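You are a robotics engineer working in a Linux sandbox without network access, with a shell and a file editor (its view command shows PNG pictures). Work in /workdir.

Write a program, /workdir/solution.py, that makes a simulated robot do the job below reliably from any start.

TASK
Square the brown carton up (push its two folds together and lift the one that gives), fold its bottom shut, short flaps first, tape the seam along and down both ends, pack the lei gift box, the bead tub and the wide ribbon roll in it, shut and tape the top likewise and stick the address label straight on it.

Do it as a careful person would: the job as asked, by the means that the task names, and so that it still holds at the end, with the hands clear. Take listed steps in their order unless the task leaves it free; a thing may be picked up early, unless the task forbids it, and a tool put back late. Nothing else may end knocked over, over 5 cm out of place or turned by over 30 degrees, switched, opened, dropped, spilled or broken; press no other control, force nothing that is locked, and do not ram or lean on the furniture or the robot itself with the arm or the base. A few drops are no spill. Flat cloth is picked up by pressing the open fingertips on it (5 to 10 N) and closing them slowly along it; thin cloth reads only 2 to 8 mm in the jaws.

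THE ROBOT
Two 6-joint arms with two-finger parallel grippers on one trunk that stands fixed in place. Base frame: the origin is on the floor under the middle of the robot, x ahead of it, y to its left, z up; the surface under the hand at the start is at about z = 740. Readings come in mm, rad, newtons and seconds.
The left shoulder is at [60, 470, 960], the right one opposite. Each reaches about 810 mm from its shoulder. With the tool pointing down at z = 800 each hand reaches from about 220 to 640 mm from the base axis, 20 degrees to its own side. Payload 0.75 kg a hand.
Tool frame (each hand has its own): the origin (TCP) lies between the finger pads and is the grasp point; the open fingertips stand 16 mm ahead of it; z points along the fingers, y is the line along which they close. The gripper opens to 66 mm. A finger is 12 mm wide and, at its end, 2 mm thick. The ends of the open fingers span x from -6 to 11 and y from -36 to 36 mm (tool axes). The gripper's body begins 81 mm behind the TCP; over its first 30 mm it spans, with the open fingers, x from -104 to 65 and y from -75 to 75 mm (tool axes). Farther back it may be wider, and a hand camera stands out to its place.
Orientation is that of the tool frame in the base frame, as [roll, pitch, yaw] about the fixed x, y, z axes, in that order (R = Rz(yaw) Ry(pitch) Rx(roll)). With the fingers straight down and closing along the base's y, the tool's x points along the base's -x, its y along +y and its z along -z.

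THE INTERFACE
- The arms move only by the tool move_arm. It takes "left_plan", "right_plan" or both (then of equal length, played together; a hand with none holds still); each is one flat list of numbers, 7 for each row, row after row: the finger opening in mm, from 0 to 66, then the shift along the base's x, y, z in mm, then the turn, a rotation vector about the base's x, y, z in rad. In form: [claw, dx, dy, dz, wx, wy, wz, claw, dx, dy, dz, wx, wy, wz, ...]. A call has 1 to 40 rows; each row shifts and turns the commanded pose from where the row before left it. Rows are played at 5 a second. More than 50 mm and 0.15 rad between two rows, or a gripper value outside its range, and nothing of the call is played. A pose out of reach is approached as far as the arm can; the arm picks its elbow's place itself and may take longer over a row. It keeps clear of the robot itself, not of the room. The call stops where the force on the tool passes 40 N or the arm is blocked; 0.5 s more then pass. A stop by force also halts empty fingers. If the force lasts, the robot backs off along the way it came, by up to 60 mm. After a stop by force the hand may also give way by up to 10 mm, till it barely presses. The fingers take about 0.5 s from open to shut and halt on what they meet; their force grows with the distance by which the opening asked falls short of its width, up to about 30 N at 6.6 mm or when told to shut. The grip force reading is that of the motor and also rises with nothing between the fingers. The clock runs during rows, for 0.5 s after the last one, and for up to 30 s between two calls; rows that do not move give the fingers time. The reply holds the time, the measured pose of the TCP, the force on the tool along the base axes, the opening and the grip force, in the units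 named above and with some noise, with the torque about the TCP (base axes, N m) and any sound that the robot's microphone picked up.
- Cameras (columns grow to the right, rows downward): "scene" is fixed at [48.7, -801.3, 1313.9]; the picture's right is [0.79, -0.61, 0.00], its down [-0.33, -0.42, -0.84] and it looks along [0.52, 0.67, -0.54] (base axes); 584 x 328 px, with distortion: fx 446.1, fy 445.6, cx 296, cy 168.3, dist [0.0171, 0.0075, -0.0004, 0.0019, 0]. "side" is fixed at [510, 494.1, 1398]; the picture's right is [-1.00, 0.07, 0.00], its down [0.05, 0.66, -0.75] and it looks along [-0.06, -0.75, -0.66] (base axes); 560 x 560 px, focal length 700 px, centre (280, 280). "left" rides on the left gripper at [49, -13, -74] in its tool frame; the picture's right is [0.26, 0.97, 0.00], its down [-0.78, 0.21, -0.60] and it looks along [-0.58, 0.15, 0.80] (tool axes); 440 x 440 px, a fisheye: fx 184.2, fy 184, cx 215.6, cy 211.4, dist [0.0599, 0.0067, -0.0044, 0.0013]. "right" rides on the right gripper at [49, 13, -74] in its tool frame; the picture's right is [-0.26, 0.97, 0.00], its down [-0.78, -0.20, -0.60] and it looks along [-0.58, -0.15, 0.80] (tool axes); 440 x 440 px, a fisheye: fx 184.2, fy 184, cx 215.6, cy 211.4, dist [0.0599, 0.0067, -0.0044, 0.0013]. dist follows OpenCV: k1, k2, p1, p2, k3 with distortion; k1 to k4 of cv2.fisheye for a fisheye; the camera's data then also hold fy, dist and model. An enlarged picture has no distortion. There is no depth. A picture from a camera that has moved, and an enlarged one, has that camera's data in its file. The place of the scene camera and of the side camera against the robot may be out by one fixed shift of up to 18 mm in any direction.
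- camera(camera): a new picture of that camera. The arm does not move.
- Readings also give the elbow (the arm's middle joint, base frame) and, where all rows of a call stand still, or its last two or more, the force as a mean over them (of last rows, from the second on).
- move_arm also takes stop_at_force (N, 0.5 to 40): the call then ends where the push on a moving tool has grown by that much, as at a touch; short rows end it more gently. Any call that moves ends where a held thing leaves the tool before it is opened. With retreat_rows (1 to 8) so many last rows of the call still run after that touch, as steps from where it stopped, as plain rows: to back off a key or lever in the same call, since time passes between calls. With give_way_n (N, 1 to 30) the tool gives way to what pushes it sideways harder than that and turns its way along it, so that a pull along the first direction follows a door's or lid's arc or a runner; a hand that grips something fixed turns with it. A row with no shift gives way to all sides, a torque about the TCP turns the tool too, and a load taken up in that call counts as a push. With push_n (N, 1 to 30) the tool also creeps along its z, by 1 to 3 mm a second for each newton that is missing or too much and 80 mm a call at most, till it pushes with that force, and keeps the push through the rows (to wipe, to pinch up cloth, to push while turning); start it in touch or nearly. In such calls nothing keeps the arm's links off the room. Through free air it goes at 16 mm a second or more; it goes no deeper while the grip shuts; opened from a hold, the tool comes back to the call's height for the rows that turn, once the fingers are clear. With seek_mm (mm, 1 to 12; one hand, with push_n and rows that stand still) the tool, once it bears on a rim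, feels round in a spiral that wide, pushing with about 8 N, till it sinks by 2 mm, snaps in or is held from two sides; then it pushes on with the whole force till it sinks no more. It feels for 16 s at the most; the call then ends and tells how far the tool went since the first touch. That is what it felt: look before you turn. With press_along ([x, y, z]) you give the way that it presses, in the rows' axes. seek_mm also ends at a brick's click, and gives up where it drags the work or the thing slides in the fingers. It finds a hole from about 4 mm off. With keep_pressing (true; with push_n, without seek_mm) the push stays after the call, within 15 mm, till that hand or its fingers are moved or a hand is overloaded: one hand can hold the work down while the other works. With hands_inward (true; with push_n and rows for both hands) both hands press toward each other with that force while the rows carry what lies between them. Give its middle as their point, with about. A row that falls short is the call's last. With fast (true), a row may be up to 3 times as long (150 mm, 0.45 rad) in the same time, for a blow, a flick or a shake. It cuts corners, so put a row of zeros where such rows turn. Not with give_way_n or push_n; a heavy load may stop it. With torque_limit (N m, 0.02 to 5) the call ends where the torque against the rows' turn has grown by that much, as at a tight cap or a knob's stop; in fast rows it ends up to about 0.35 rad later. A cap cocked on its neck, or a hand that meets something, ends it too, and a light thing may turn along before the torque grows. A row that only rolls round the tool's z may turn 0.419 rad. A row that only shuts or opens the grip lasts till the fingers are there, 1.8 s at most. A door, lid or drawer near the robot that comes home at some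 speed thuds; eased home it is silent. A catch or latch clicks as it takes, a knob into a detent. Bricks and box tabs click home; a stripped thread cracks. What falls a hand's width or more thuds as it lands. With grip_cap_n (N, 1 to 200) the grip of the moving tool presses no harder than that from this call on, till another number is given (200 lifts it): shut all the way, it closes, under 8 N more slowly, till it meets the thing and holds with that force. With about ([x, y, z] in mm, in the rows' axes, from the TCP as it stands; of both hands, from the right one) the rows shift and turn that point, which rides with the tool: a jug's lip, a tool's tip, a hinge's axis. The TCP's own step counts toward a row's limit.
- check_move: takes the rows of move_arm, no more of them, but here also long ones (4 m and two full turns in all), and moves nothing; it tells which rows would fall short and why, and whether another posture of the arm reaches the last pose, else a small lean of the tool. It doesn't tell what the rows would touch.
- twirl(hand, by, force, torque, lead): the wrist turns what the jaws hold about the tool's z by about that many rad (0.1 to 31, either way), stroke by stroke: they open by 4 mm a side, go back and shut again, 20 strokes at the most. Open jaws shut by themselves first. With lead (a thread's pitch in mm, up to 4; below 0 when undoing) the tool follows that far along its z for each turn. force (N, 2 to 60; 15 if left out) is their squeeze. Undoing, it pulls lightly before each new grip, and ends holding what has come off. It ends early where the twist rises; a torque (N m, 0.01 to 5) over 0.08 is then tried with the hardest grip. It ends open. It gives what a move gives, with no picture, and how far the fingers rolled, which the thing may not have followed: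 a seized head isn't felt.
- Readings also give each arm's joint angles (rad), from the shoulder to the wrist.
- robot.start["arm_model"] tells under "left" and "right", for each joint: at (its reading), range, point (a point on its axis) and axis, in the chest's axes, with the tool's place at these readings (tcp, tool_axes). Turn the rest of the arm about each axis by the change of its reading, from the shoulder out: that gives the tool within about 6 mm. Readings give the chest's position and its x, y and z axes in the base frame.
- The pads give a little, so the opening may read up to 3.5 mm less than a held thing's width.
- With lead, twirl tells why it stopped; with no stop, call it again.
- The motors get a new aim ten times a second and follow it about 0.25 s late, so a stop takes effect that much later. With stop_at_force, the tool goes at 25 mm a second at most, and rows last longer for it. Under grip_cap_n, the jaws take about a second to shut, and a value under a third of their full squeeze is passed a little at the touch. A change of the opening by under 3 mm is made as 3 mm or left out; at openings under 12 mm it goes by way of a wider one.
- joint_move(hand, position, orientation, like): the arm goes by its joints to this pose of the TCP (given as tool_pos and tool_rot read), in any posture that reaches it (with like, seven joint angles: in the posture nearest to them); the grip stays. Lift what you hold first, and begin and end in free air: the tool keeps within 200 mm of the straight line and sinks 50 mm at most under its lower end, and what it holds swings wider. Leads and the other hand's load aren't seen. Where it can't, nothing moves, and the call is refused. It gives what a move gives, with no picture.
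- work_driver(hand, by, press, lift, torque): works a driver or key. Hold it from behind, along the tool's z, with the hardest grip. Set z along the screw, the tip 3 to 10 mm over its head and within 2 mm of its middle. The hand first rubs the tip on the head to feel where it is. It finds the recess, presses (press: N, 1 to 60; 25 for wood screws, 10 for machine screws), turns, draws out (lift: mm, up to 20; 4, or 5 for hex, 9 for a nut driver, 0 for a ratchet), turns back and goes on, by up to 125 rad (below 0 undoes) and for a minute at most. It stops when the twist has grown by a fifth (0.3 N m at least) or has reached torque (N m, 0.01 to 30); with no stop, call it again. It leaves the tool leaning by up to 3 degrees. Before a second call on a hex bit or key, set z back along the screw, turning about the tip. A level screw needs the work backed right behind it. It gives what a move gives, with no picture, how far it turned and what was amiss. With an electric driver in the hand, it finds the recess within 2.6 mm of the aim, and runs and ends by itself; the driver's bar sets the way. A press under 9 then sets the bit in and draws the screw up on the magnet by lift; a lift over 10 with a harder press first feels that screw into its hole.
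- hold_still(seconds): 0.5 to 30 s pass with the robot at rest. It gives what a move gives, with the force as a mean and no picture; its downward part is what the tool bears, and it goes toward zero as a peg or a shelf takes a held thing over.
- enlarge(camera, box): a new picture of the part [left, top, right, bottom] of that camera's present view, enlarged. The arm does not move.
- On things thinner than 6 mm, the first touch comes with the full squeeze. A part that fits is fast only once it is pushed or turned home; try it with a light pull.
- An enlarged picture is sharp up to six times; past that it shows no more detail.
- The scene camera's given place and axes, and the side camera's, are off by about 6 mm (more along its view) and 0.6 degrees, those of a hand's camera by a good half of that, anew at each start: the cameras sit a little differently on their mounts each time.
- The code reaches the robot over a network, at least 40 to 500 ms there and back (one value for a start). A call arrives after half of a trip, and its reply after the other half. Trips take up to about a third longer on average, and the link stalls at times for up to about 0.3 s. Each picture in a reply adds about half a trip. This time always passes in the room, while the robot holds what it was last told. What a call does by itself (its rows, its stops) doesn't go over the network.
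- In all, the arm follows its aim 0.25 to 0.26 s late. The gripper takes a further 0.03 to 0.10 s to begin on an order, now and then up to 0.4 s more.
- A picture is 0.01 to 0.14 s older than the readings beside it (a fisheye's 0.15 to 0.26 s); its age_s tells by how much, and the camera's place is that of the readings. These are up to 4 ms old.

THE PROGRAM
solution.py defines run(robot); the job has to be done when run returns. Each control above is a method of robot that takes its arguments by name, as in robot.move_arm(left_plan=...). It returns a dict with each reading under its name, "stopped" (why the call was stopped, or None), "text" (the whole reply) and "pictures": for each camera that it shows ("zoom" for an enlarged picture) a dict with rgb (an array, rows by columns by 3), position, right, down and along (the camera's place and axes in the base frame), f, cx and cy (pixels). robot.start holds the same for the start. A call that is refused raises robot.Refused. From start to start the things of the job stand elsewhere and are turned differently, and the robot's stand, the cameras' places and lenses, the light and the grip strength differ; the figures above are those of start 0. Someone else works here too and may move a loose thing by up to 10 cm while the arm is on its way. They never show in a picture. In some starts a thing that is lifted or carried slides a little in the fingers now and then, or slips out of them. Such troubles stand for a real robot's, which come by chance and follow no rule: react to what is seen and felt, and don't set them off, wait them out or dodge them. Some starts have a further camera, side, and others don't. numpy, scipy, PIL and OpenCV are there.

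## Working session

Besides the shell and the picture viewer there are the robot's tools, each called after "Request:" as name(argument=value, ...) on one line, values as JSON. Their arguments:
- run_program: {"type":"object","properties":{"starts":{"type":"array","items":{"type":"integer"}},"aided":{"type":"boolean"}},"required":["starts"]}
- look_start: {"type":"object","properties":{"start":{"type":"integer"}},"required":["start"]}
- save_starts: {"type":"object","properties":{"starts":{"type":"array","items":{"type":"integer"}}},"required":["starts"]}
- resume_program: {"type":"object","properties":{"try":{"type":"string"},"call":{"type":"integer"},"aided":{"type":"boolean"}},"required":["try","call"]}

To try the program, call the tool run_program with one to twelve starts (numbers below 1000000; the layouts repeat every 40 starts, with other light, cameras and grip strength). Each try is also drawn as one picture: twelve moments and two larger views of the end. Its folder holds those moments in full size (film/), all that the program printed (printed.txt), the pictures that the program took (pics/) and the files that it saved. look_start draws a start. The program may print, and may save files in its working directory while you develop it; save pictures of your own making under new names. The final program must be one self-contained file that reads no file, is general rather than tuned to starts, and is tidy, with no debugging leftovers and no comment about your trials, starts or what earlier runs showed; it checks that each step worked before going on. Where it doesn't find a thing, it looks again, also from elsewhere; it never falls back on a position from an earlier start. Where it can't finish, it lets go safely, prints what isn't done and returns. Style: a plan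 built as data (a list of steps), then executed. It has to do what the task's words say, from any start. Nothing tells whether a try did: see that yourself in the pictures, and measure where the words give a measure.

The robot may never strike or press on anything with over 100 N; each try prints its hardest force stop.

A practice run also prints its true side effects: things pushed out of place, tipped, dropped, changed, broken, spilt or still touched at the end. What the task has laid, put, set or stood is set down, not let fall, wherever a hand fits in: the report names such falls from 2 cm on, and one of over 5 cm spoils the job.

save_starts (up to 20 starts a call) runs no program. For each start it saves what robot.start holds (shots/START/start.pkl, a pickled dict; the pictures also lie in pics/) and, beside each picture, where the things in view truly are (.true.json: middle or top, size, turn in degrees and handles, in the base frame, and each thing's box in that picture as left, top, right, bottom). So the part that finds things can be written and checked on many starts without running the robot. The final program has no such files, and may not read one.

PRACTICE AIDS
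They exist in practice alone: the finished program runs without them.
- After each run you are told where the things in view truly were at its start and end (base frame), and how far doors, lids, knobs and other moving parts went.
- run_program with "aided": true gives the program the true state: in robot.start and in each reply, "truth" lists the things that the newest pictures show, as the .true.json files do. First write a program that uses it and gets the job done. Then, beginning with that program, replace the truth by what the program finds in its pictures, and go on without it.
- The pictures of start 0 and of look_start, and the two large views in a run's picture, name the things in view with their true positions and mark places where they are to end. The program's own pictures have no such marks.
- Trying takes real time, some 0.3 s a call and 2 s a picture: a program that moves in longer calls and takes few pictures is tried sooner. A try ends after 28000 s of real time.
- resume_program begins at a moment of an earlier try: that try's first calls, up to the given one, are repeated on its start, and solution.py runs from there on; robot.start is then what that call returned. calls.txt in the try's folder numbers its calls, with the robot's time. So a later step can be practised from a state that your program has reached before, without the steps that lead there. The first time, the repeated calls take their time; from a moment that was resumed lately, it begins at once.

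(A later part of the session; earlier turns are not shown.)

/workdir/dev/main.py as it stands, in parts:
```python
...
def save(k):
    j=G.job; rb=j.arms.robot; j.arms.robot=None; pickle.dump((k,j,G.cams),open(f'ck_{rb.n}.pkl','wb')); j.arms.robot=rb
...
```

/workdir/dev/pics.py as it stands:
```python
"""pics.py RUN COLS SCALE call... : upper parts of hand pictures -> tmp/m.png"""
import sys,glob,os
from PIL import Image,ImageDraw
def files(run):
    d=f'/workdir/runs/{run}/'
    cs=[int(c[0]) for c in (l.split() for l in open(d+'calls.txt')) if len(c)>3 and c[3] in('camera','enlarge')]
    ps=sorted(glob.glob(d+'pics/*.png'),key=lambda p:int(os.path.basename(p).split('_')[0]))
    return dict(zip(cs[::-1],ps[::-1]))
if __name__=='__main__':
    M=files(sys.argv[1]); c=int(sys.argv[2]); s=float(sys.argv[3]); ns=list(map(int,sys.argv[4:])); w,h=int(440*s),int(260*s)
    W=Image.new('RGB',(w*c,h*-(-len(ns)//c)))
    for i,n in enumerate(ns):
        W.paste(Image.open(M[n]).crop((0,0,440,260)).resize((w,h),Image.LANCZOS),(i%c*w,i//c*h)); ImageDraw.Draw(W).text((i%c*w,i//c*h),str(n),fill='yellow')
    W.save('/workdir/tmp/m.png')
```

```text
truly, at the start (base frame, mm): brown carton middle [460.0, -125.0, 742.0], turned -82.0 degrees; lei gift box middle [402.0, 165.0, 763.0], turned -26.0 degrees; brown carton inside top [416.0, -131.0, 818.0], turned -82.0 degrees; bead tub middle [330.0, 119.0, 767.0], turned -28.0 degrees; wide ribbon roll middle [402.0, 80.0, 764.0], turned -38.0 degrees; address label middle [570.0, 138.0, 815.0], turned -104.0 degrees; order tray middle [383.0, 130.0, 746.0], turned -28.0 degrees; brown carton left bottom flap middle [371.0, -103.0, 748.0], turned to 0.0 degrees (shut 90.0, open 0.0); brown carton front bottom flap middle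 [372.0, -138.0, 742.0], turned to 0.0 degrees (shut 90.0, open 0.0); brown carton left wall middle [455.0, -90.0, 748.0], turned to 2.0 degrees (shut 90.0, open 0.0); label feeder middle [595.0, 132.0, 777.0], turned -104.0 degrees; brown carton back bottom flap middle [395.0, -286.0, 751.0], turned to 0.0 degrees (shut 90.0, open 0.0); brown carton right bottom flap middle [404.0, -320.0, 744.0], turned to -0.0 degrees (shut 90.0, open 0.0); brown carton back wall middle [482.0, -273.0, 751.0], turned to 178.0 degrees (shut 90.0, open 0.0); brown carton left top flap middle [539.0, -77.0, 748.0], turned to 0.0 degrees (shut 90.0, open 0.0); brown carton front top flap middle [548.0, -112.0, 742.0], turned to 0.0 degrees (shut 90.0, open 0.0)
truly, at the end (base frame, mm): brown carton middle [401.0, -124.0, 792.0], turned -48.0 degrees; lei gift box middle [348.0, -182.0, 762.0], turned -136.0 degrees; brown carton inside top [343.0, -175.0, 748.0], turned -48.0 degrees; bead tub middle [323.0, -203.0, 804.0], turned -179.0 degrees; wide ribbon roll middle [368.0, -160.0, 801.0], turned -55.0 degrees; address label middle [374.0, -162.0, 845.0], turned -140.0 degrees; red tape gun middle [447.0, -449.0, 769.0], turned -7.0 degrees; brown carton right top flap middle [394.0, -234.0, 839.0], turned to 90.6 degrees (shut 90.0, open 0.0); brown carton right wall middle [420.0, -261.0, 792.0], turned to 87.4 degrees (shut 90.0, open 0.0); brown carton back top flap middle [319.0, -206.0, 843.0], turned to 90.2 degrees (shut 90.0, open 0.0); brown carton back wall middle [291.0, -231.0, 792.0], turned to 92.6 degrees (shut 90.0, open 0.0); order tray middle [383.0, 130.0, 746.0], turned -28.0 degrees; brown carton right bottom flap middle [394.0, -234.0, 745.0], turned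 to 89.7 degrees (shut 90.0, open 0.0); brown carton front top flap middle [372.0, -149.0, 843.0], turned to 90.4 degrees (shut 90.0, open 0.0); brown carton back bottom flap middle [319.0, -206.0, 742.0], turned to 90.0 degrees (shut 90.0, open 0.0); label feeder middle [595.0, 132.0, 777.0], turned -104.0 degrees
truly, parts that move: brown carton left bottom flap turns from 90 (shut) to 0 (open) degrees: 0 at the start, 0 to 152.5 on the way, 89.7 at the end; brown carton front bottom flap turns from 90 (shut) to 0 (open) degrees: 0 at the start, -3.9 to 90.4 on the way, 90 at the end; brown carton left wall turns from 90 (shut) to 0 (open) degrees: 2 at the start, 2 to 126.5 on the way, 87.4 at the end; brown carton back bottom flap turns from 90 (shut) to 0 (open) degrees: 0 at the start, -9.5 to 90.4 on the way, 90 at the end; brown carton right bottom flap turns from 90 (shut) to 0 (open) degrees: -0 at the start, -0 to 153.1 on the way, 89.7 at the end; brown carton back wall turns from 90 (shut) to 0 (open) degrees: 178 at the start, 53.5 to 178 on the way, 92.6 at the end; brown carton left top flap turns from 90 (shut) to 0 (open) degrees: 0 at the start, 0 to 155.7 on the way, 92.3 at the end; brown carton front top flap turns from 90 (shut) to 0 (open) degrees: 0 at the start, -87.4 to 90.4 on the way, 90.4 at the end
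Done after 1772 s.

start 102: the program ran to its end; ended at 1961 s after 869 calls; force stops 0; side effects: none; picture: runs/126_start102/film.png
truly, at the start (base frame, mm): brown carton middle [386.0, -153.0, 742.0], turned -74.0 degrees; lei gift box middle [386.0, 71.0, 763.0], turned -173.0 degrees; brown carton inside top [343.0, -165.0, 818.0], turned -74.0 degrees; bead tub middle [422.0, 150.0, 767.0], turned -175.0 degrees; wide ribbon roll middle [340.0, 143.0, 764.0], turned 175.0 degrees; address label middle [560.0, 62.0, 815.0], turned -70.0 degrees; order tray middle [383.0, 111.0, 746.0], turned -175.0 degrees; brown carton left wall middle [376.0, -120.0, 748.0], turned to 2.0 degrees (shut 90.0, open 0.0); brown carton front bottom flap middle [300.0, -177.0, 742.0], turned to 0.0 degrees (shut 90.0, open 0.0); brown carton left top flap middle [458.0, -97.0, 748.0], turned to 0.0 degrees (shut 90.0, open 0.0); brown carton back bottom flap middle [340.0, -322.0, 751.0], turned to 0.0 degrees (shut 90.0, open 0.0); brown carton left bottom flap middle [295.0, -142.0, 748.0], turned to 0.0 degrees (shut 90.0, open 0.0); brown carton back wall middle [426.0, -298.0, 751.0], turned to 178.0 degrees (shut 90.0, open 0.0); label feeder middle [584.0, 71.0, 777.0], turned -70.0 degrees; brown carton right bottom flap middle [354.0, -354.0, 744.0], turned to -0.0 degrees (shut 90.0, open 0.0); brown carton right wall middle [435.0, -332.0, 744.0], turned to 2.0 degrees (shut 90.0, open 0.0)
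truly, at the end (base frame, mm): brown carton middle [431.0, -127.0, 792.0], turned -52.0 degrees; lei gift box middle [369.0, -182.0, 762.0], turned 39.0 degrees; brown carton inside top [370.0, -174.0, 748.0], turned -52.0 degrees; bead tub middle [350.0, -194.0, 804.0], turned 72.0 degrees; wide ribbon roll middle [394.0, -162.0, 801.0], turned 166.0 degrees; address label middle [393.0, -153.0, 845.0], turned -144.0 degrees; red tape gun middle [429.0, -514.0, 769.0], turned 6.0 degrees; brown carton right top flap middle [416.0, -235.0, 838.0], turned to 91.4 degrees (shut 90.0, open 0.0); brown carton right wall middle [440.0, -265.0, 792.0], turned to 88.0 degrees (shut 90.0, open 0.0); brown carton back top flap middle [342.0, -202.0, 843.0], turned to 90.3 degrees (shut 90.0, open 0.0); brown carton back wall middle [312.0, -225.0, 792.0], turned to 92.0 degrees (shut 90.0, open 0.0); order tray middle [383.0, 111.0, 746.0], turned -175.0 degrees; brown carton right bottom flap middle [416.0, -235.0, 746.0], turned to 89.9 degrees (shut 90.0, open 0.0); brown carton front top flap middle [400.0, -151.0, 843.0], turned to 90.3 degrees (shut 90.0, open 0.0); brown carton back bottom flap middle [342.0, -202.0, 742.0], turned to 90.0 degrees (shut 90.0, open 0.0); brown carton left top flap middle [327.0, -117.0, 839.0], turned to 90.4 degrees (shut 90.0, open 0.0)
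truly, parts that move: brown carton left wall turns from 90 (shut) to 0 (open) degrees: 2 at the start, 2 to 130.9 on the way, 88 at the end; brown carton front bottom flap turns from 90 (shut) to 0 (open) degrees: 0 at the start, -5.8 to 90.4 on the way, 90 at the end; brown carton left top flap turns from 90 (shut) to 0 (open) degrees: 0 at the start, 0 to 153.6 on the way, 90.4 at the end; brown carton back bottom flap turns from 90 (shut) to 0 (open) degrees: 0 at the start, -7.6 to 90.4 on the way, 90 at the end; brown carton left bottom flap turns from 90 (shut) to 0 (open) degrees: 0 at the start, 0 to 152.1 on the way, 89.7 at the end; brown carton back wall turns from 90 (shut) to 0 (open) degrees: 178 at the start, 49.1 to 178 on the way, 92 at the end; brown carton right bottom flap turns from 90 (shut) to 0 (open) degrees: -0 at the start, -0 to 155.6 on the way, 89.9 at the end; brown carton right wall turns from 90 (shut) to 0 (open) degrees: 2 at the start, 2 to 130.9 on the way, 88 at the end
At 1175 s, trying to pack the lei gift box: the carton is not where it was
Done after 1961 s.
```

```bash
cd /workdir; ls runs/126_start95 | head; ls runs/126_start95/pics | wc -l
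```

```text
calls.txt
film
film.png
pics
printed.txt
solution.py
714
```

View /workdir/runs/126_start95/film.png

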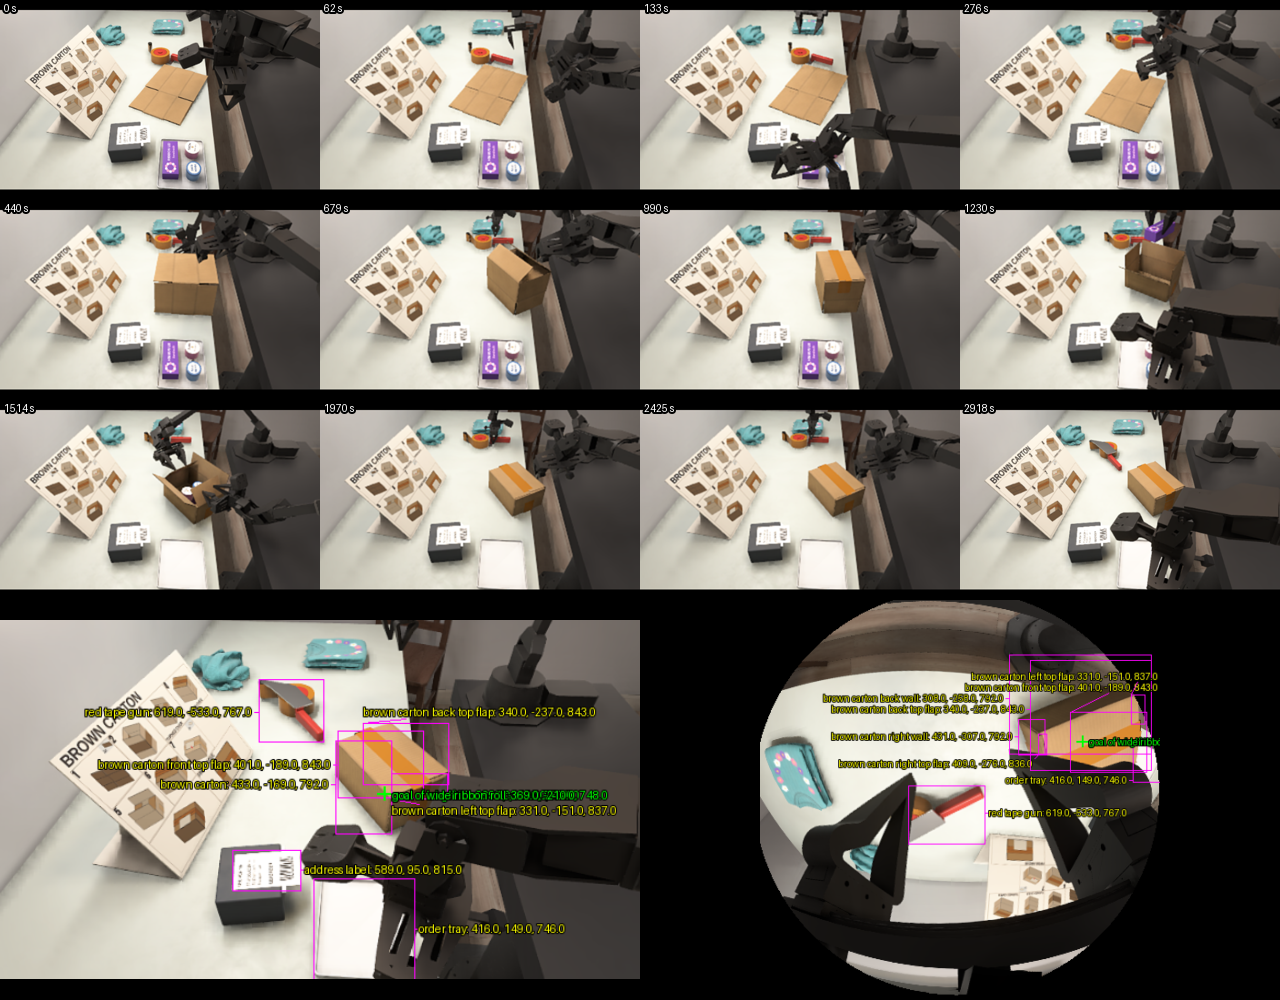

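```bash
cd /workdir; ls runs/126_start99/film; python3 - <<'EOF'
from PIL import Image, ImageDraw
S=[88,92,93,94,96,97,98,99,101,102]
W=Image.new('RGB',(4*400,3*300))
for k,s in enumerate(S):
    import glob
    f=sorted(glob.glob(f'runs/126_start{s}/film/*'))
    im=Image.open(f'runs/126_start{s}/film.png').crop((0,620,640,980)).resize((400,225))
    W.paste(im,((k%4)*400,(k//4)*300)); ImageDraw.Draw(W).text(((k%4)*400+4,(k//4)*300+230),str(s))
W.save('tmp/m.png')
EOF
```

```text
00_0s.png
01_62s.png
02_136s.png
03_236s.png
04_398s.png
05_629s.png
06_867s.png
07_1140s.png
08_1411s.png
09_1748s.png
10_2152s.png
11_2633s.png
```

```bash
cd /workdir; python3 - <<'EOF'
from PIL import Image, ImageDraw
import glob
S=[88,92,93,94,96,97,98,99,101,102]
W=Image.new('RGB',(4*420,3*330))
for k,s in enumerate(S):
    f=sorted(glob.glob(f'runs/126_start{s}/film/*'))[-1]
    im=Image.open(f); w,h=im.size
    im=im.resize((420,int(420*h/w)))
    W.paste(im,((k%4)*420,(k//4)*330)); ImageDraw.Draw(W).text(((k%4)*420+4,(k//4)*330+300),str(s)+' %dx%d'%(w,h))
W.save('tmp/m.png')
EOF
cat tmp/pics.py; ls runs/126_start99/pics | tail -12
```

```text
"""pics.py RUN t0 t1 [cols scale]: montage of the pictures taken between two robot times"""
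import sys,glob,re,subprocess
from PIL import Image,ImageDraw
def cams(run):
    calls=[l.split() for l in open(f'/workdir/runs/{run}/calls.txt') if l[0].isdigit()]
    c=[(int(l[0]),float(l[1])) for l in calls if l[3]=='camera']
    f=sorted(glob.glob(f'/workdir/runs/{run}/pics/*.png'),key=lambda f:int(re.search(r'/(\d+)_\w+\.png',f)[1]))
    f=[x for x in f if int(re.search(r'/(\d+)_\w+\.png',x)[1])>0]
    return c,f
if __name__=='__main__':
    run,t0,t1=sys.argv[1],float(sys.argv[2]),float(sys.argv[3]); cols=int(sys.argv[4]) if len(sys.argv)>4 else 4; s=float(sys.argv[5]) if len(sys.argv)>5 else 0.75
    c,f=cams(run); print(len(c),len(f))
    sel=[(x,y) for x,y in zip(c,f) if t0<=x[1]<=t1]; w=int(440*s)
    M=Image.new('RGB',(cols*w,-(-len(sel)//cols)*w))
    for i,((n,t),p) in enumerate(sel):
        im=Image.open(p).convert('RGB').resize((w,w)); ImageDraw.Draw(im).text((2,2),f'c{n} {t:.0f}s {p.split("/")[-1][:-4]}',fill='yellow'); M.paste(im,(i%cols*w,i//cols*w))
    M.save('/workdir/tmp/m.png')
982_right.json
982_right.png
985_right.json
985_right.png
988_right.json
988_right.png
991_right.json
991_right.png
994_right.json
994_right.png
997_right.json
997_right.png
```

View /workdir/tmp/m.png

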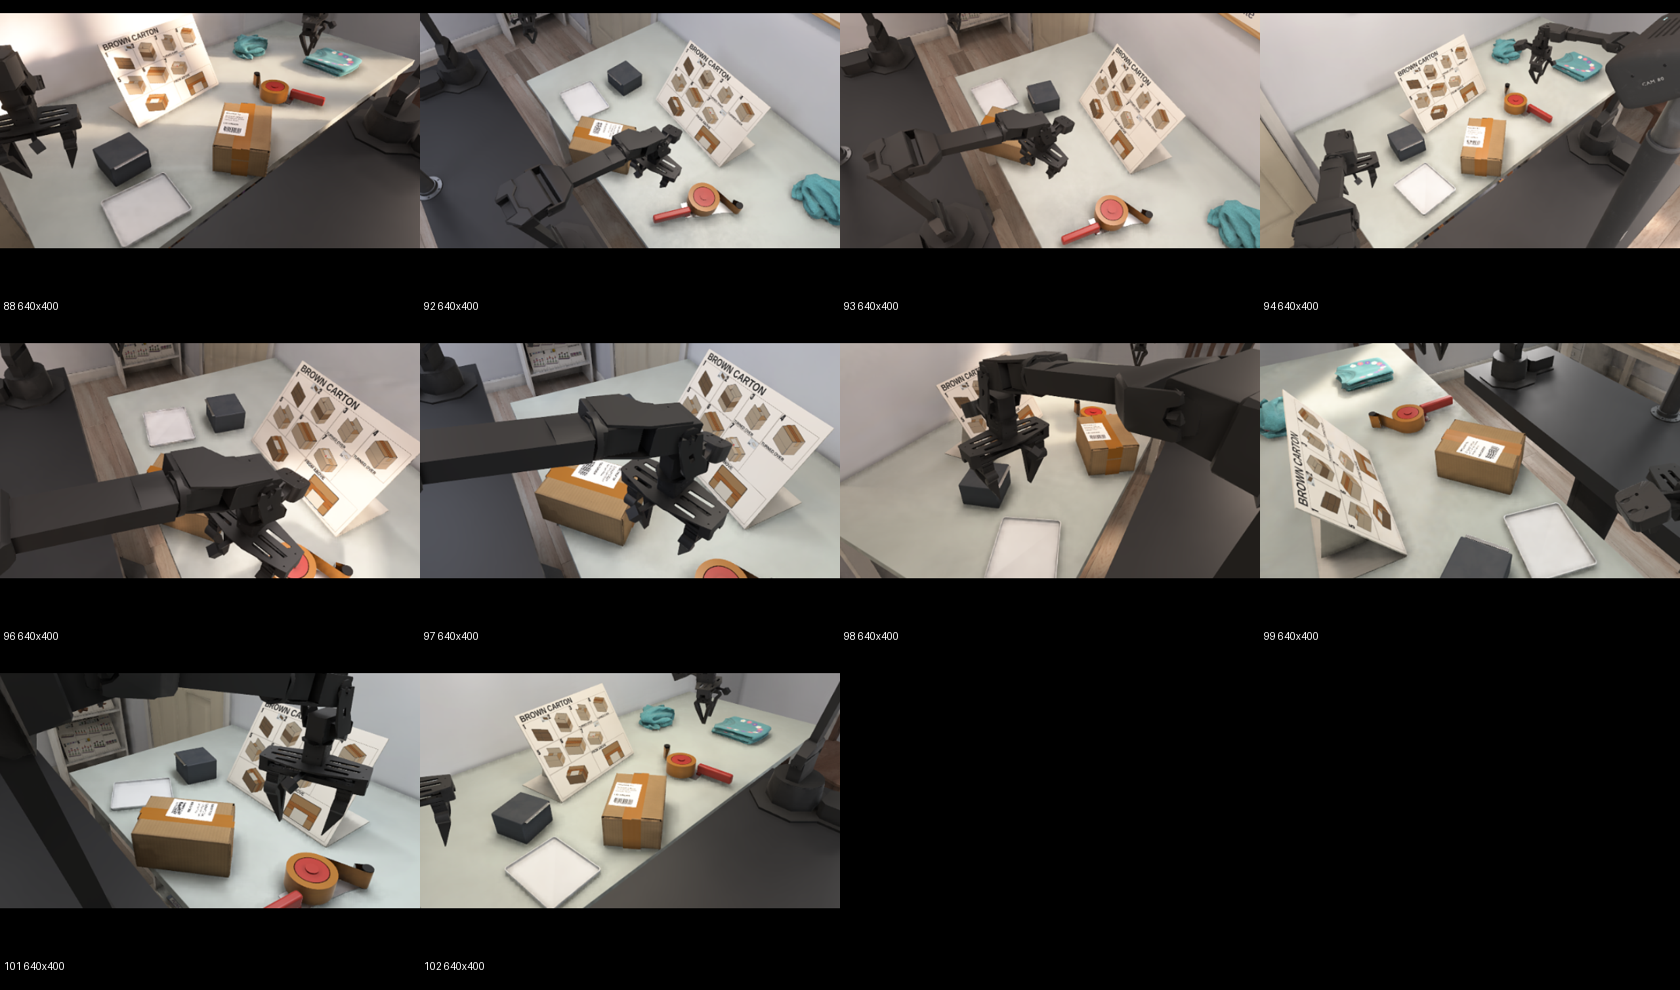

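```bash
cd /workdir; python3 tmp/pics.py 126_start96 760 804 6 0.55
```

```text
233 233
```

View /workdir/tmp/m.png

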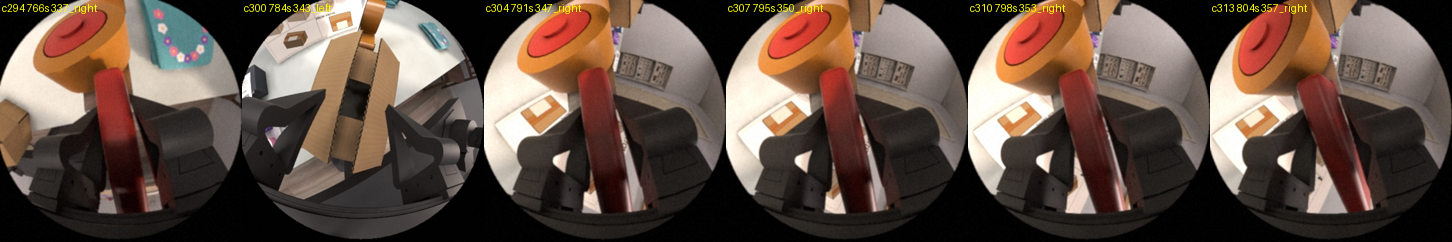

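```bash
cd /workdir; cat src/d_sight.py; sed -n 1,130p src/e_eyes.py
```

```text
from c_room import *
import cv2

# ---------------------------------------------------------------- the hand cameras


class View:
    """A hand camera's picture, with the posture that it was taken in."""

    def __init__(self, picture, arm):
        self.rgb, self.hand, self.joints = picture["rgb"], arm.hand, arm.joints
        self.focal, self.centre = vec(picture["f"], picture["fy"]), vec(picture["cx"], picture["cy"])
        self.lens = np.r_[picture["dist"][::-1], 1]
        axes = Rotation.from_matrix(np.column_stack([picture[name] for name in ("right", "down", "along")]))
        self.mount = chain(arm.hand, arm.joints)[0].inverse() @ Frame(picture["position"], axes.as_matrix())
        self.place(arm)

    def place(self, arm):
        self.pose = chain(arm.hand, self.joints + arm.offset)[0] @ self.mount @ arm.camera_error

    def pixels(self, at):
        own = (at - self.pose.p) @ self.pose.R
        off = length(own[..., :2]) + 1e-9
        angle = np.minimum(np.arctan2(off, own[..., 2]), 2)
        return self.centre + self.focal * own[..., :2] * (angle * np.polyval(self.lens, angle ** 2) / off)[..., None]

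    def rays(self, pixels):
        """The directions of pixels, in the camera's axes."""
        flat = (pixels - self.centre) / self.focal
        angle = off = length(flat)[..., None] + 1e-9
        for _ in range(10):
            angle = off / np.polyval(self.lens, angle ** 2)
        return np.concatenate([flat * np.sin(angle) / off, np.cos(angle)], -1)

    def sample(self, image, at):
        return cv2.remap(image, np.float32(self.pixels(at)), None, cv2.INTER_LINEAR)


def past_the_hand(views, hand):
    """The pixels of a camera that its own open hand does not hide."""
    brightest = np.percentile([view.rgb[..., 1] for view in views if view.hand == hand], 85, axis=0)
    return cv2.erode(np.uint8(brightest > 0.55 * np.percentile(brightest, 90)), np.ones((9, 9)))


def matched_rays(views):
    """For every detail that two views share: the views' numbers, and its direction in each."""
    sift, features, matches = cv2.SIFT_create(700, contrastThreshold=0.015, enable_precise_upscale=True), [], []
    clear = {hand: past_the_hand(views, hand) for hand in HANDS}
    for i, view in enumerate(views):
        keys, looks = sift.detectAndCompute(cv2.cvtColor(view.rgb, cv2.COLOR_RGB2GRAY), clear[view.hand])
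        if len(keys) < 8:
            continue
        rays, looks = view.rays(np.array([key.pt for key in keys])), np.sqrt(looks / looks.sum(1, keepdims=True))
        for j, other_rays, other_looks in features:
            unlike = 1 - looks @ other_looks.T
            nearest, (first, second) = unlike.argmin(1), np.partition(unlike, 1)[:, :2].T
            sure = (first < 0.64 * second) & (unlike.argmin(0)[nearest] == np.arange(len(nearest)))
            if sure.sum() >= 8:
                matches.append((np.full(sure.sum(), i), np.full(sure.sum(), j), rays[sure], other_rays[nearest[sure]]))
        features.append((i, rays, looks))
    if len(matches) < len(views):
        raise Trouble("the cameras show too few details")
    return [np.concatenate(column) for column in zip(*matches)]


def calibrate(arms, views):
    """Find the joints' offsets and the cameras' seats with which the rays to shared details meet."""
    first, second, first_rays, second_rays = matched_rays(views)
    likely = np.r_[np.full(6, 0.05), 3, 3, 7, np.full(3, 0.006)]
    numbers = {hand: [i for i, view in enumerate(views) if view.hand == hand] for hand in HANDS}
    joints, mounts = np.array([view.joints for view in views]), [view.mount for view in views]

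    def misses(guess):
        cameras = Frame([mount.p for mount in mounts], [mount.R for mount in mounts])
        for (hand, own), errors in zip(numbers.items(), guess.reshape(2, -1) * likely):
            arms[hand].offset, arms[hand].camera_error = errors[:6], Frame(errors[6:9], rot(errors[9:]))
            true = (chain(hand, joints[own] + errors[:6])[0] @ Frame(cameras.p[own], cameras.R[own])
                    @ arms[hand].camera_error)
            cameras.p[own], cameras.R[own] = true.p, true.R
        a, b = Frame(R=cameras.R[first]).way(first_rays), Frame(R=cameras.R[second]).way(second_rays)
        between = unit(cameras.p[second] - cameras.p[first] + 1e-6)
        planes = np.cross(between, a), np.cross(between, b)
        return (planes[0] * b).sum(1) / (length(np.hstack(planes)) + 1e-6)

    guess, pair = np.zeros(24), first * len(views) + second
    for scale in np.r_[np.geomspace(0.05, 0.002, 14), 0.002, 0.002]:
        miss = misses(guess)
        slopes = np.array([(misses(guess + 0.01 * step) - miss) / 0.01 for step in np.eye(24)])
        weight = 1 / (1 + (miss / scale) ** 2) ** 2
        weight *= (np.bincount(pair, weight) / np.maximum(np.bincount(pair), 12))[pair] / scale ** 2
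        guess -= np.linalg.solve((slopes * weight) @ slopes.T + np.eye(24), slopes @ (weight * miss) + guess)
    return np.sum(np.abs(misses(guess)) < 0.002)
from d_sight import *
from functools import partial

# ---------------------------------------------------------------- finding things

LABEL = (114, 76)
# Hue (degrees) and depth of the colours, against the table's.
TINTS = {"brown": (-45, 0.145), "red": (-3, 0.24), "pink": (29, 0.12), "purple": (65, 0.16), "blue": (120, 0.08)}
FACES = np.array([[0, 1, 3, 2], [4, 5, 7, 6], [0, 1, 5, 4], [2, 3, 7, 6], [0, 2, 6, 4], [1, 3, 7, 5]])
CELL = 4
TABLE_MAP = points(np.arange(140, 820, CELL)[:, None], np.arange(-900, 500, CELL), TABLE_Z)


def solid(size, middle=(0, 0, 0), round=False, R=np.eye(3)):
    return Block(Frame(middle, R), size, round)


def stands(pose):
    return abs(pose.R[2, 2]) > 0.5


def posed(pose, blocks):
    return [replace(block, pose=pose @ block.pose) for block in blocks]


@dataclass
class Shape:
    """A thing's colour, its middle's height over the table, the turns to try, and how well it has to fit."""
    colour: str
    height: float
    yaws: tuple
    good: float
    parts: list          # what has the colour
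    blanks: list = ()    # what lies on or beside that without it
    bulk: list = ()      # what else the arms have to keep clear of
    fallen: list = ()    # how it may lie after a fall: its height, and its turns about its length and its width

    def at(self, pose):
        return posed(pose, self.parts), posed(pose, self.blanks)


SHAPES = {
    "carton": Shape("brown", 6, range(-180, 0, 10), 0.86, [solid((372, 251, 8))]),
    "gift box": Shape("purple", 23, range(-180, 0, 10), 0.55, [solid((125, 52, 38))], fallen=[(27, 90, 0)]),
    "bead tub": Shape("blue", 27, [0], 0.45, [solid((48, 48, 46), round=True)], [solid((39, 39, 1), 23 * UP, True)],
                      fallen=[(25, 90, 0), (24, 180, 0)]),
    "ribbon roll": Shape("pink", 24, [0], 0.4, [solid((52, 52, 40), round=True)],
                         [solid((52, 52, 1), 20 * UP, True), solid((52, 52, 1), -20 * UP, True, rot_x(180))],
                         fallen=[(27, 90, 0)]),
    "label": Shape("dark", 75, range(0, 360, 10), 0.55, [solid((118, 120, 75), (26, 0, -37))], [solid((*LABEL, 1))],
                   [solid((*LABEL, 1))]),
    "gun": Shape("red", 29, range(0, 360, 10), 0.7,
                 [solid((128, 19, 30), (-88.5, -17, 0)), solid((73, 73, 1), (35.5, 8.5, 26), True)], [],
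                 [solid((108, 108, 56), GUN_ROLL, True), solid((64, 44, 56), ROLLER - (20, -10, 0))],
                 [(44, 90, -7), (50, -90, -20), (27, 180, -3)]),
    "fallen gun": Shape("red or brown", 0, range(0, 360, 10), 0.6,
                        [solid((134, 20, 31), (-86, -17, 0)), solid((108, 108, 50), GUN_ROLL, True),
                         solid((114, 3, 48), (84, -52, -1), R=rot_z(-9)), solid((24, 24, 46), ROLLER, True)],
                        [solid((100, 62, 1), (22, -4, -28), R=rot_z(-9) @ rot_x(180)),
                         solid((90, 34, 1), (100, -32, -28), R=rot_z(-25) @ rot_x(180))]),
    "table": Shape("table", 0, np.arange(-8, 8.5, 0.5), 0, [solid((16, 900, 0), (8, 0, 0))],
                   [solid((16, 900, 0), (-8, 0, 0))], [solid((800, 2000, 40), (400, 0, -20))]),
    "leaflet": Shape("paper", 0, range(-24, 25, 2), 0, [solid((24, 420, 0), (12, 0, 0))],
                     [solid((24, 420, 0), (-12, 0, 0))], [solid((100, 440, 300), (111, 0, 109), R=rot_y(27))])}


def outlines(block):
    """A block's faces as rows of points, close enough together to follow the lens."""
    if block.round:
        rims = [block.pose((rot_z(np.arange(0, 360, 18))[..., 0] + z * UP) * block.size / 2) for z in (-1, 1)]
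        return rims + list(np.stack(rims + [np.roll(rim, 1, 0) for rim in rims[::-1]], 1))
    corners = block.corners()[FACES]
    return np.linspace(corners, np.roll(corners, -1, 1), 6, endpoint=False, axis=2).reshape(6, -1, 3)


def silhouettes(views, parts, blanks=()):
    """The pixels that some blocks cover in each view; a thin sheet shows only from its front."""
    faces = [(b, face, paint) for paint, blocks in ((1, parts), (0, blanks)) for b in blocks for face in outlines(b)]
    corners, ends = np.concatenate([face for _, face, _ in faces]), np.cumsum([len(face) for _, face, _ in faces])
    for view in views:
        mask, pixels = np.zeros(view.rgb.shape[:2], np.uint8), np.int32(view.pixels(corners) * 16)
        for (block, face, paint), end in zip(faces, ends):
            if block.size[2] > 1 or (view.pose.p - block.pose.p) @ block.pose.R[:, 2] > 0:
                cv2.fillPoly(mask, [pixels[end - len(face):end]], paint, shift=4)
        yield mask


def climb(score, steps):
    """The values near zero with the best score, found by ever shorter steps."""
    best = np.zeros(len(steps))
    top, random = score(best), np.random.default_rng(0)
    for scale in (8, 4, 4, 2, 2, 1, 1, 0.5):
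        ways = np.vstack([np.eye(len(steps)), unit(random.normal(size=(5, len(steps))))]) * steps * scale
        for step in np.stack([ways, -ways], 1).reshape(-1, len(steps)):
            while step.any() and (tried := score(best + step)) > top:
                best, top = best + step, tried
    return best


class Eyes:
    """Finds the things by laying their shapes over the hand cameras' pictures, and enters them in the room."""

    seen_from = None, None   # where the hands were when the carton was last seen
    seen_flaps = Carton.upper
    maybe = ()               # how else it may lie, after a turn that was cut short

    def __init__(self, arms, room):
        self.arms, self.room = arms, room
        self.white, self.clear, self.poses = {}, {}, {}

    # ------------------------------------------------------------ pictures

    def snap(self, *hands):
        self.arms.rest(0.5)
        return [View(self.arms.robot.camera(camera=hand)["pictures"][hand], self.arms[hand]) for hand in hands]

    def look_at(self, at, distance, hands=HANDS, attempt=0, facing=None):
        """Pictures of a place from above, by default facing away from the shoulder; each attempt tries another side."""
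        def path(heading, tilt, roll, far):
            return [Aim(placed(points(49 - 0.2 * far, 0, far - 74), at, lean(heading, tilt, roll)), 66)]

        aims, sides = {}, range(-45, 46, 15) if facing is None else (-30, 0, 30)
        tilts = range(0 if facing is None else 20, 51, 10)
        swing, tilt, roll, far = grid(sides, tilts, range(-150, 181, 30), (0.9, 1, 1.15))
        cost = abs(swing - (0, 30, -30)[attempt % 3]) / 100 + abs(tilt - 30) / 60 + abs(roll) / 150 + abs(far - 1)
        for hand in hands:
            heading = bearing(at - SHOULDER[hand]) if facing is None else facing
            aims[hand] = self.room.choose(hand, path, np.array([heading + swing, tilt, roll, far * distance]), cost,
                                          list(aims.values()) if len(hands) > 1 else None, tips=20)[0]
        self.room.travel(**aims)
```

```bash
cd /workdir; sed -n 1,95p src/b_arm.py; cat runs/126_start96/pics/357_right.json; ls tmp/t*.py | tr '\n' ' '; cat tmp/full.py
```

```text
from a_geom import *
import re
from dataclasses import dataclass, field, replace

# ---------------------------------------------------------------- the arms

HANDS = ("left", "right")
OTHER = dict(zip(HANDS, HANDS[::-1]))
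SHOULDER = {"left": vec(60, 470, 960), "right": vec(60, -470, 960)}
UPPER_ARM, FOREARM, HAND, CRANK = 305.85, 300.0, 199.7, 0.196
JOINT_RANGE = np.array([[-3.054, 3.054], [-1.815, 1.2217], [0.035, 3.107],
                        [-3.054, 3.054], [-1.8326, 2.199], [-3.054, 3.054]])
JOINT_SIGNS = {"left": vec(-1, 1, 1, -1, 1, -1), "right": np.ones(6)}
STIFFNESS = vec(65, 265, 227, 78, 90, 10.4) * 1e3   # N mm per rad
SAG = vec(0, 1.87, 2, 12, 10, 0) * 1e-6            # rad per N mm of the arm's own weight
FRICTION = vec(1, 3, 5.6, 4.6, 5, 4) * 1e-3         # rad that a moving joint trails by
LOAD_FRICTION = vec(0, 1.45, 0, 0, 0, 0) * 1e-6     # more of it, per N mm of weight


HOOK = [lambda *a: None]   # note(
def note(*a): return HOOK[0](*a)


class Trouble(Exception):
    """A step did not come out as it should."""


def chain(hand, q):
    """The tool's pose, and each joint's place and axis."""
    d = np.moveaxis(np.degrees(q), -1, 0)
    waist = rot_z(d[0])
    elbow = SHOULDER[hand] + (waist @ rot_y(d[1] + np.degrees(CRANK)))[..., 2] * UPPER_ARM
    forearm = waist @ rot_y(d[1] + d[2]) @ rot_z(d[3])
    wrist = elbow + forearm[..., 2] * FOREARM
    R = forearm @ rot_y(d[4]) @ rot_z(d[5])
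    places = np.broadcast_arrays(SHOULDER[hand], SHOULDER[hand], elbow, wrist, wrist, wrist)
    axes = np.broadcast_arrays(UP, waist[..., 1], waist[..., 1], forearm[..., 2], forearm[..., 1], R[..., 2])
    return Frame(wrist + R[..., 2] * HAND, R), np.array(places), np.array(axes)


def posture(hand, pose, flip=1):
    """The joint angles that give a tool pose, with the wrist bent one way or the other, and the reach left."""
    w = pose(0, 0, -HAND) - SHOULDER[hand]
    spare = UPPER_ARM + FOREARM - length(w)
    d = np.clip(length(w), 10, UPPER_ARM + FOREARM - 0.01)
    rise = np.arccos((UPPER_ARM ** 2 + d * d - FOREARM ** 2) / (2 * UPPER_ARM * d))
    bend = np.arccos((d * d - UPPER_ARM ** 2 - FOREARM ** 2) / (2 * UPPER_ARM * FOREARM))
    q = [np.radians(bearing(w)), np.arctan2(length(w[..., :2]), w[..., 2]) - rise - CRANK, bend + CRANK]
    M = rot_y(-np.degrees(q[1] + q[2])) @ rot_z(-np.degrees(q[0])) @ pose.R
    q += [np.arctan2(flip * M[..., 1, 2], flip * M[..., 0, 2]), flip * np.arccos(np.clip(M[..., 2, 2], -1, 1)),
          np.arctan2(flip * M[..., 2, 1], -flip * M[..., 2, 0])]
    return np.stack(q, -1), spare


def torques(places, axes, point, force, joints=6):
    """Joint torques (N mm) of a force at a point that the first so many joints carry."""
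    torque = np.einsum("i...j,i...j->...i", axes, np.cross(point - places, force))
    torque[..., joints:] = 0
    return torque


def own_weight(tool, places, axes):
    shoulder, _, elbow, wrist = places[:4]
    return (torques(places, axes, 0.3 * shoulder + 0.7 * elbow, -7.85 * UP, 2)
            + torques(places, axes, 0.4 * elbow + 0.6 * wrist, -7.26 * UP, 3)
            + torques(places, axes, tool(-10, 0, -120), -9.32 * UP))


def shortfall(remark):
    found = re.search(r"short by ([\d.]+) mm and ([\d.]+) rad", remark)
    return float(found[1]) + HAND * float(found[2]) if found else 0


@dataclass
class Aim:
    """Where a tool is to be, how far open, and with what force it is to push there."""
    pose: Frame = None
    grip: float = None
    push: np.ndarray = field(default_factory=lambda: np.zeros(3))
    carton: object = None   # the carton as it will be by then, where the move changes it
    flip: int = 1           # the way that the wrist is bent
    q: np.ndarray = None    # the joint angles, where the arm is to go there by its joints


class Arm:
    """Turns aims into rows, making up for the soft joints' sag and friction."""

    camera_error = Frame()                  # how its camera sits, against how it is said to
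    contact = vec(0, 0, 12)                 # where in the tool frame its pushes act
    load, load_at = 0.0, vec(0, 0, 0)       # the weight that it carries, and where
    cargo, holds = np.zeros((0, 4)), 0.0    # that thing as balls in the tool frame, and its width
    guessed = False                         # whether the commanded pose is known only roughly

    def __init__(self, hand, reading):
        self.hand = hand
{"position": [560.2, -401.4, 1006.2], "right": [-0.0973, 0.359, 0.9283], "down": [0.8242, -0.4938, 0.2774], "along": [0.5579, 0.7921, -0.2478], "f": 184.2, "cx": 215.6, "cy": 211.4, "fy": 184.0, "dist": [0.0599, 0.0067, -0.0044, 0.0013], "model": "fisheye", "age_s": 0.242}tmp/t.py tmp/t1.py tmp/t10.py tmp/t11.py tmp/t12.py tmp/t13.py tmp/t14.py tmp/t15.py tmp/t16.py tmp/t17.py tmp/t18.py tmp/t19.py tmp/t2.py tmp/t20.py tmp/t21.py tmp/t22.py tmp/t23.py tmp/t3.py tmp/t30.py tmp/t31.py tmp/t32.py tmp/t33.py tmp/t34.py tmp/t35.py tmp/t36.py tmp/t37.py tmp/t38.py tmp/t39.py tmp/t4.py tmp/t40.py tmp/t41.py tmp/t42.py tmp/t43.py tmp/t44.py tmp/t5.py tmp/t6.py tmp/t7.py tmp/t8.py tmp/t9.py tmp/tape_exp.py import sys; sys.path.insert(0,'/workdir/dev')
import main
def run(robot): main.go(robot, see=True, until=99, patience=7)
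```

```bash
cd /workdir; grep -n "def fit" -A32 src/e_eyes.py; grep -n "def tint" -A40 src/e_eyes.py; cat tmp/t14.py | head -40
```

```text
214:    def fit(self, views, colour, model, steps, doubt=np.inf):
215-        """The values with which model(*values) best covers a colour, and how well it does so (0 to 1)."""
216-        likes = [self.likeness(view, colour) for view in views]
217-
218-        def score(values):
219-            masks = silhouettes(views, *model(*values))
220-            cover = sum(cv2.mean(like, mask)[0] * cv2.countNonZero(mask) for like, mask in zip(likes, masks))
221-            return cover - 20 * np.sum((values / doubt) ** 2)
222-
223-        values, right, wrong = climb(score, steps), 0, 30
224-        for like, mask in zip(likes, silhouettes(views, *model(*values))):
225-            beside = cv2.dilate(mask, np.ones((15, 15))) > mask
226-            right += np.sum(like[mask > 0] > 0)
227-            wrong += np.sum(like[mask > 0] < 0) + np.sum(like[beside] > 0)
228-        note("fit", views, model(*values), right / (right + wrong))
229-        return values, right / (right + wrong)
230-
231-    # ------------------------------------------------------------ the things
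232-
233-    def put(self, name, pose):
234-        self.poses[name] = pose
235-        self.room.things[name] = posed(pose, [*SHAPES[name].parts, *SHAPES[name].bulk])
236-
237-    def on_table(self, at):
238-        """How far places lie inside the table's edge."""
239-        return self.poses["table"].inverse()(at)[..., 0]
240-
241-    def match(self, views, name, guess):
242-        """How well a thing fits near a guess, whether that is good enough, and its pose."""
243-        shape, hidden_by, fallen = SHAPES[name], [], guess.R[2, 2] < 0.5
244-        if fallen and name == "gun":
245-            shape, hidden_by = SHAPES["fallen gun"], self.room.carton.blocks()
246-
161:    def tint(self, view):
162-        """Each pixel's colour as a complex number, which is zero for the table's, and its brightness.
163-        Where sunlight on card has burnt out the red, that is made up from the green and the blue."""
164-        red, green, blue = rgb = np.moveaxis(np.float32(view.rgb / self.white[view.hand]), -1, 0)
165-        np.maximum(red, 2 * green - blue, out=red, where=(view.rgb[..., 0] > 244) & (blue < 0.9 * green))
166-        return ((red - green) + 1j * (blue - green)) / (rgb.sum(0) + 0.05), rgb.max(0)
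167-
168-    def likeness(self, view, colour):
169-        """For each pixel: up to 1 where it shows a colour, down to -1 where not, 0 where that is unknown."""
170-        tint, light = self.tint(view)
171-        rosy, pale = np.clip(20 * (tint.real + tint.imag), -1, 1), (abs(tint) < 0.08) & (light > 0.5)
172-        if colour == "dark":
173-            like = ((0.72 - light) * 4 - 15 * np.maximum(abs(tint) - 0.06, 0)) * self.clear[view.hand]
174-        elif colour == "table":
175-            like = (light - 1 - 0.75 * rosy) * pale
176-        elif colour == "paper":
177-            like = np.where(view.rgb.min(-1) > 245, 0.4, rosy * pale)
178-        elif colour == "white":
179-            like = -self.likeness(view, "brown") * self.clear[view.hand]
180-        elif colour == "red or brown":
181-            like = np.maximum(self.likeness(view, "red"), self.likeness(view, "brown"))
182-        elif colour == "any":
183-            like = (abs(tint) / 0.05 - 1) * (light > 0.5)
184-        else:
185-            hue, depth = TINTS[colour]
186-            tint = tint * np.exp(-1j * np.radians(hue)) / depth
187-            like = 2 * (tint.real - 2.5 * np.maximum(abs(tint.imag) - 0.12 * abs(tint), 0)) - 1
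188-            like *= (light > 0.15) & ((light > 0.5) | (like > 0))
189-        return np.float32(np.clip(like, -1, 1))
190-
191-    def mapped(self, views, colour, height):
192-        """How much each place on the table shows a colour."""
193-        seen = np.array([view.sample(self.likeness(view, colour), TABLE_MAP + height * UP) for view in views])
194-        return seen.clip(-(colour not in TINTS)).sum(0) / ((seen != 0).sum(0) + len(views) / 10)
195-
196-    def search(self, views, shape, near=0, within=np.inf, tipped=np.eye(3)):
197-        """The pose in which a shape best covers its colour on a map of the table."""
198-        found = []
199-        seen = self.mapped(views, shape.colour, shape.height)
200-        reach = max(length(block.corners()).max() for block in shape.parts) // CELL * CELL
201-        cells = points(*np.meshgrid(*[np.arange(-reach, reach + 1, CELL)] * 2, indexing="ij"), 0)
import sys; sys.path.insert(0,'/workdir/tmp')
from t12 import *
ALL=pickle.load(open('/workdir/tmp/tapings.pkl','rb'))
def ang(s,h):
    d=s['P'].way(h-vec(8,0,2)); return np.degrees(np.arctan2(-d[2],abs(d[0]))), d[1]
for t in sorted(ALL,key=lambda t:t['F']):
    if t['run'][:3]!=sys.argv[1]: continue
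    o=[t['run'][9:],t['n'],'F%.0f'%t['F'],I(t['h0'])]
    for key in((125,30),(-125,40)):
        S=[s for s in t['S'] if s['at']==key]
        if S:
            s=S[0]; p=t['S'][t['S'].index(s)-1] if False else [x for x in t['S'] if x['n']<s['n']][-1]
            o+=['| el%.0f lat%.0f'%ang(s,t['h0']),'pry%d sw%d'%(s['held'][1]-t['h0'][1],(s['h']-s['r'])-(p['h']-p['r'])),'w%.1f'%s['w'],'F'+I(s['F'])]
    print(*o)
```

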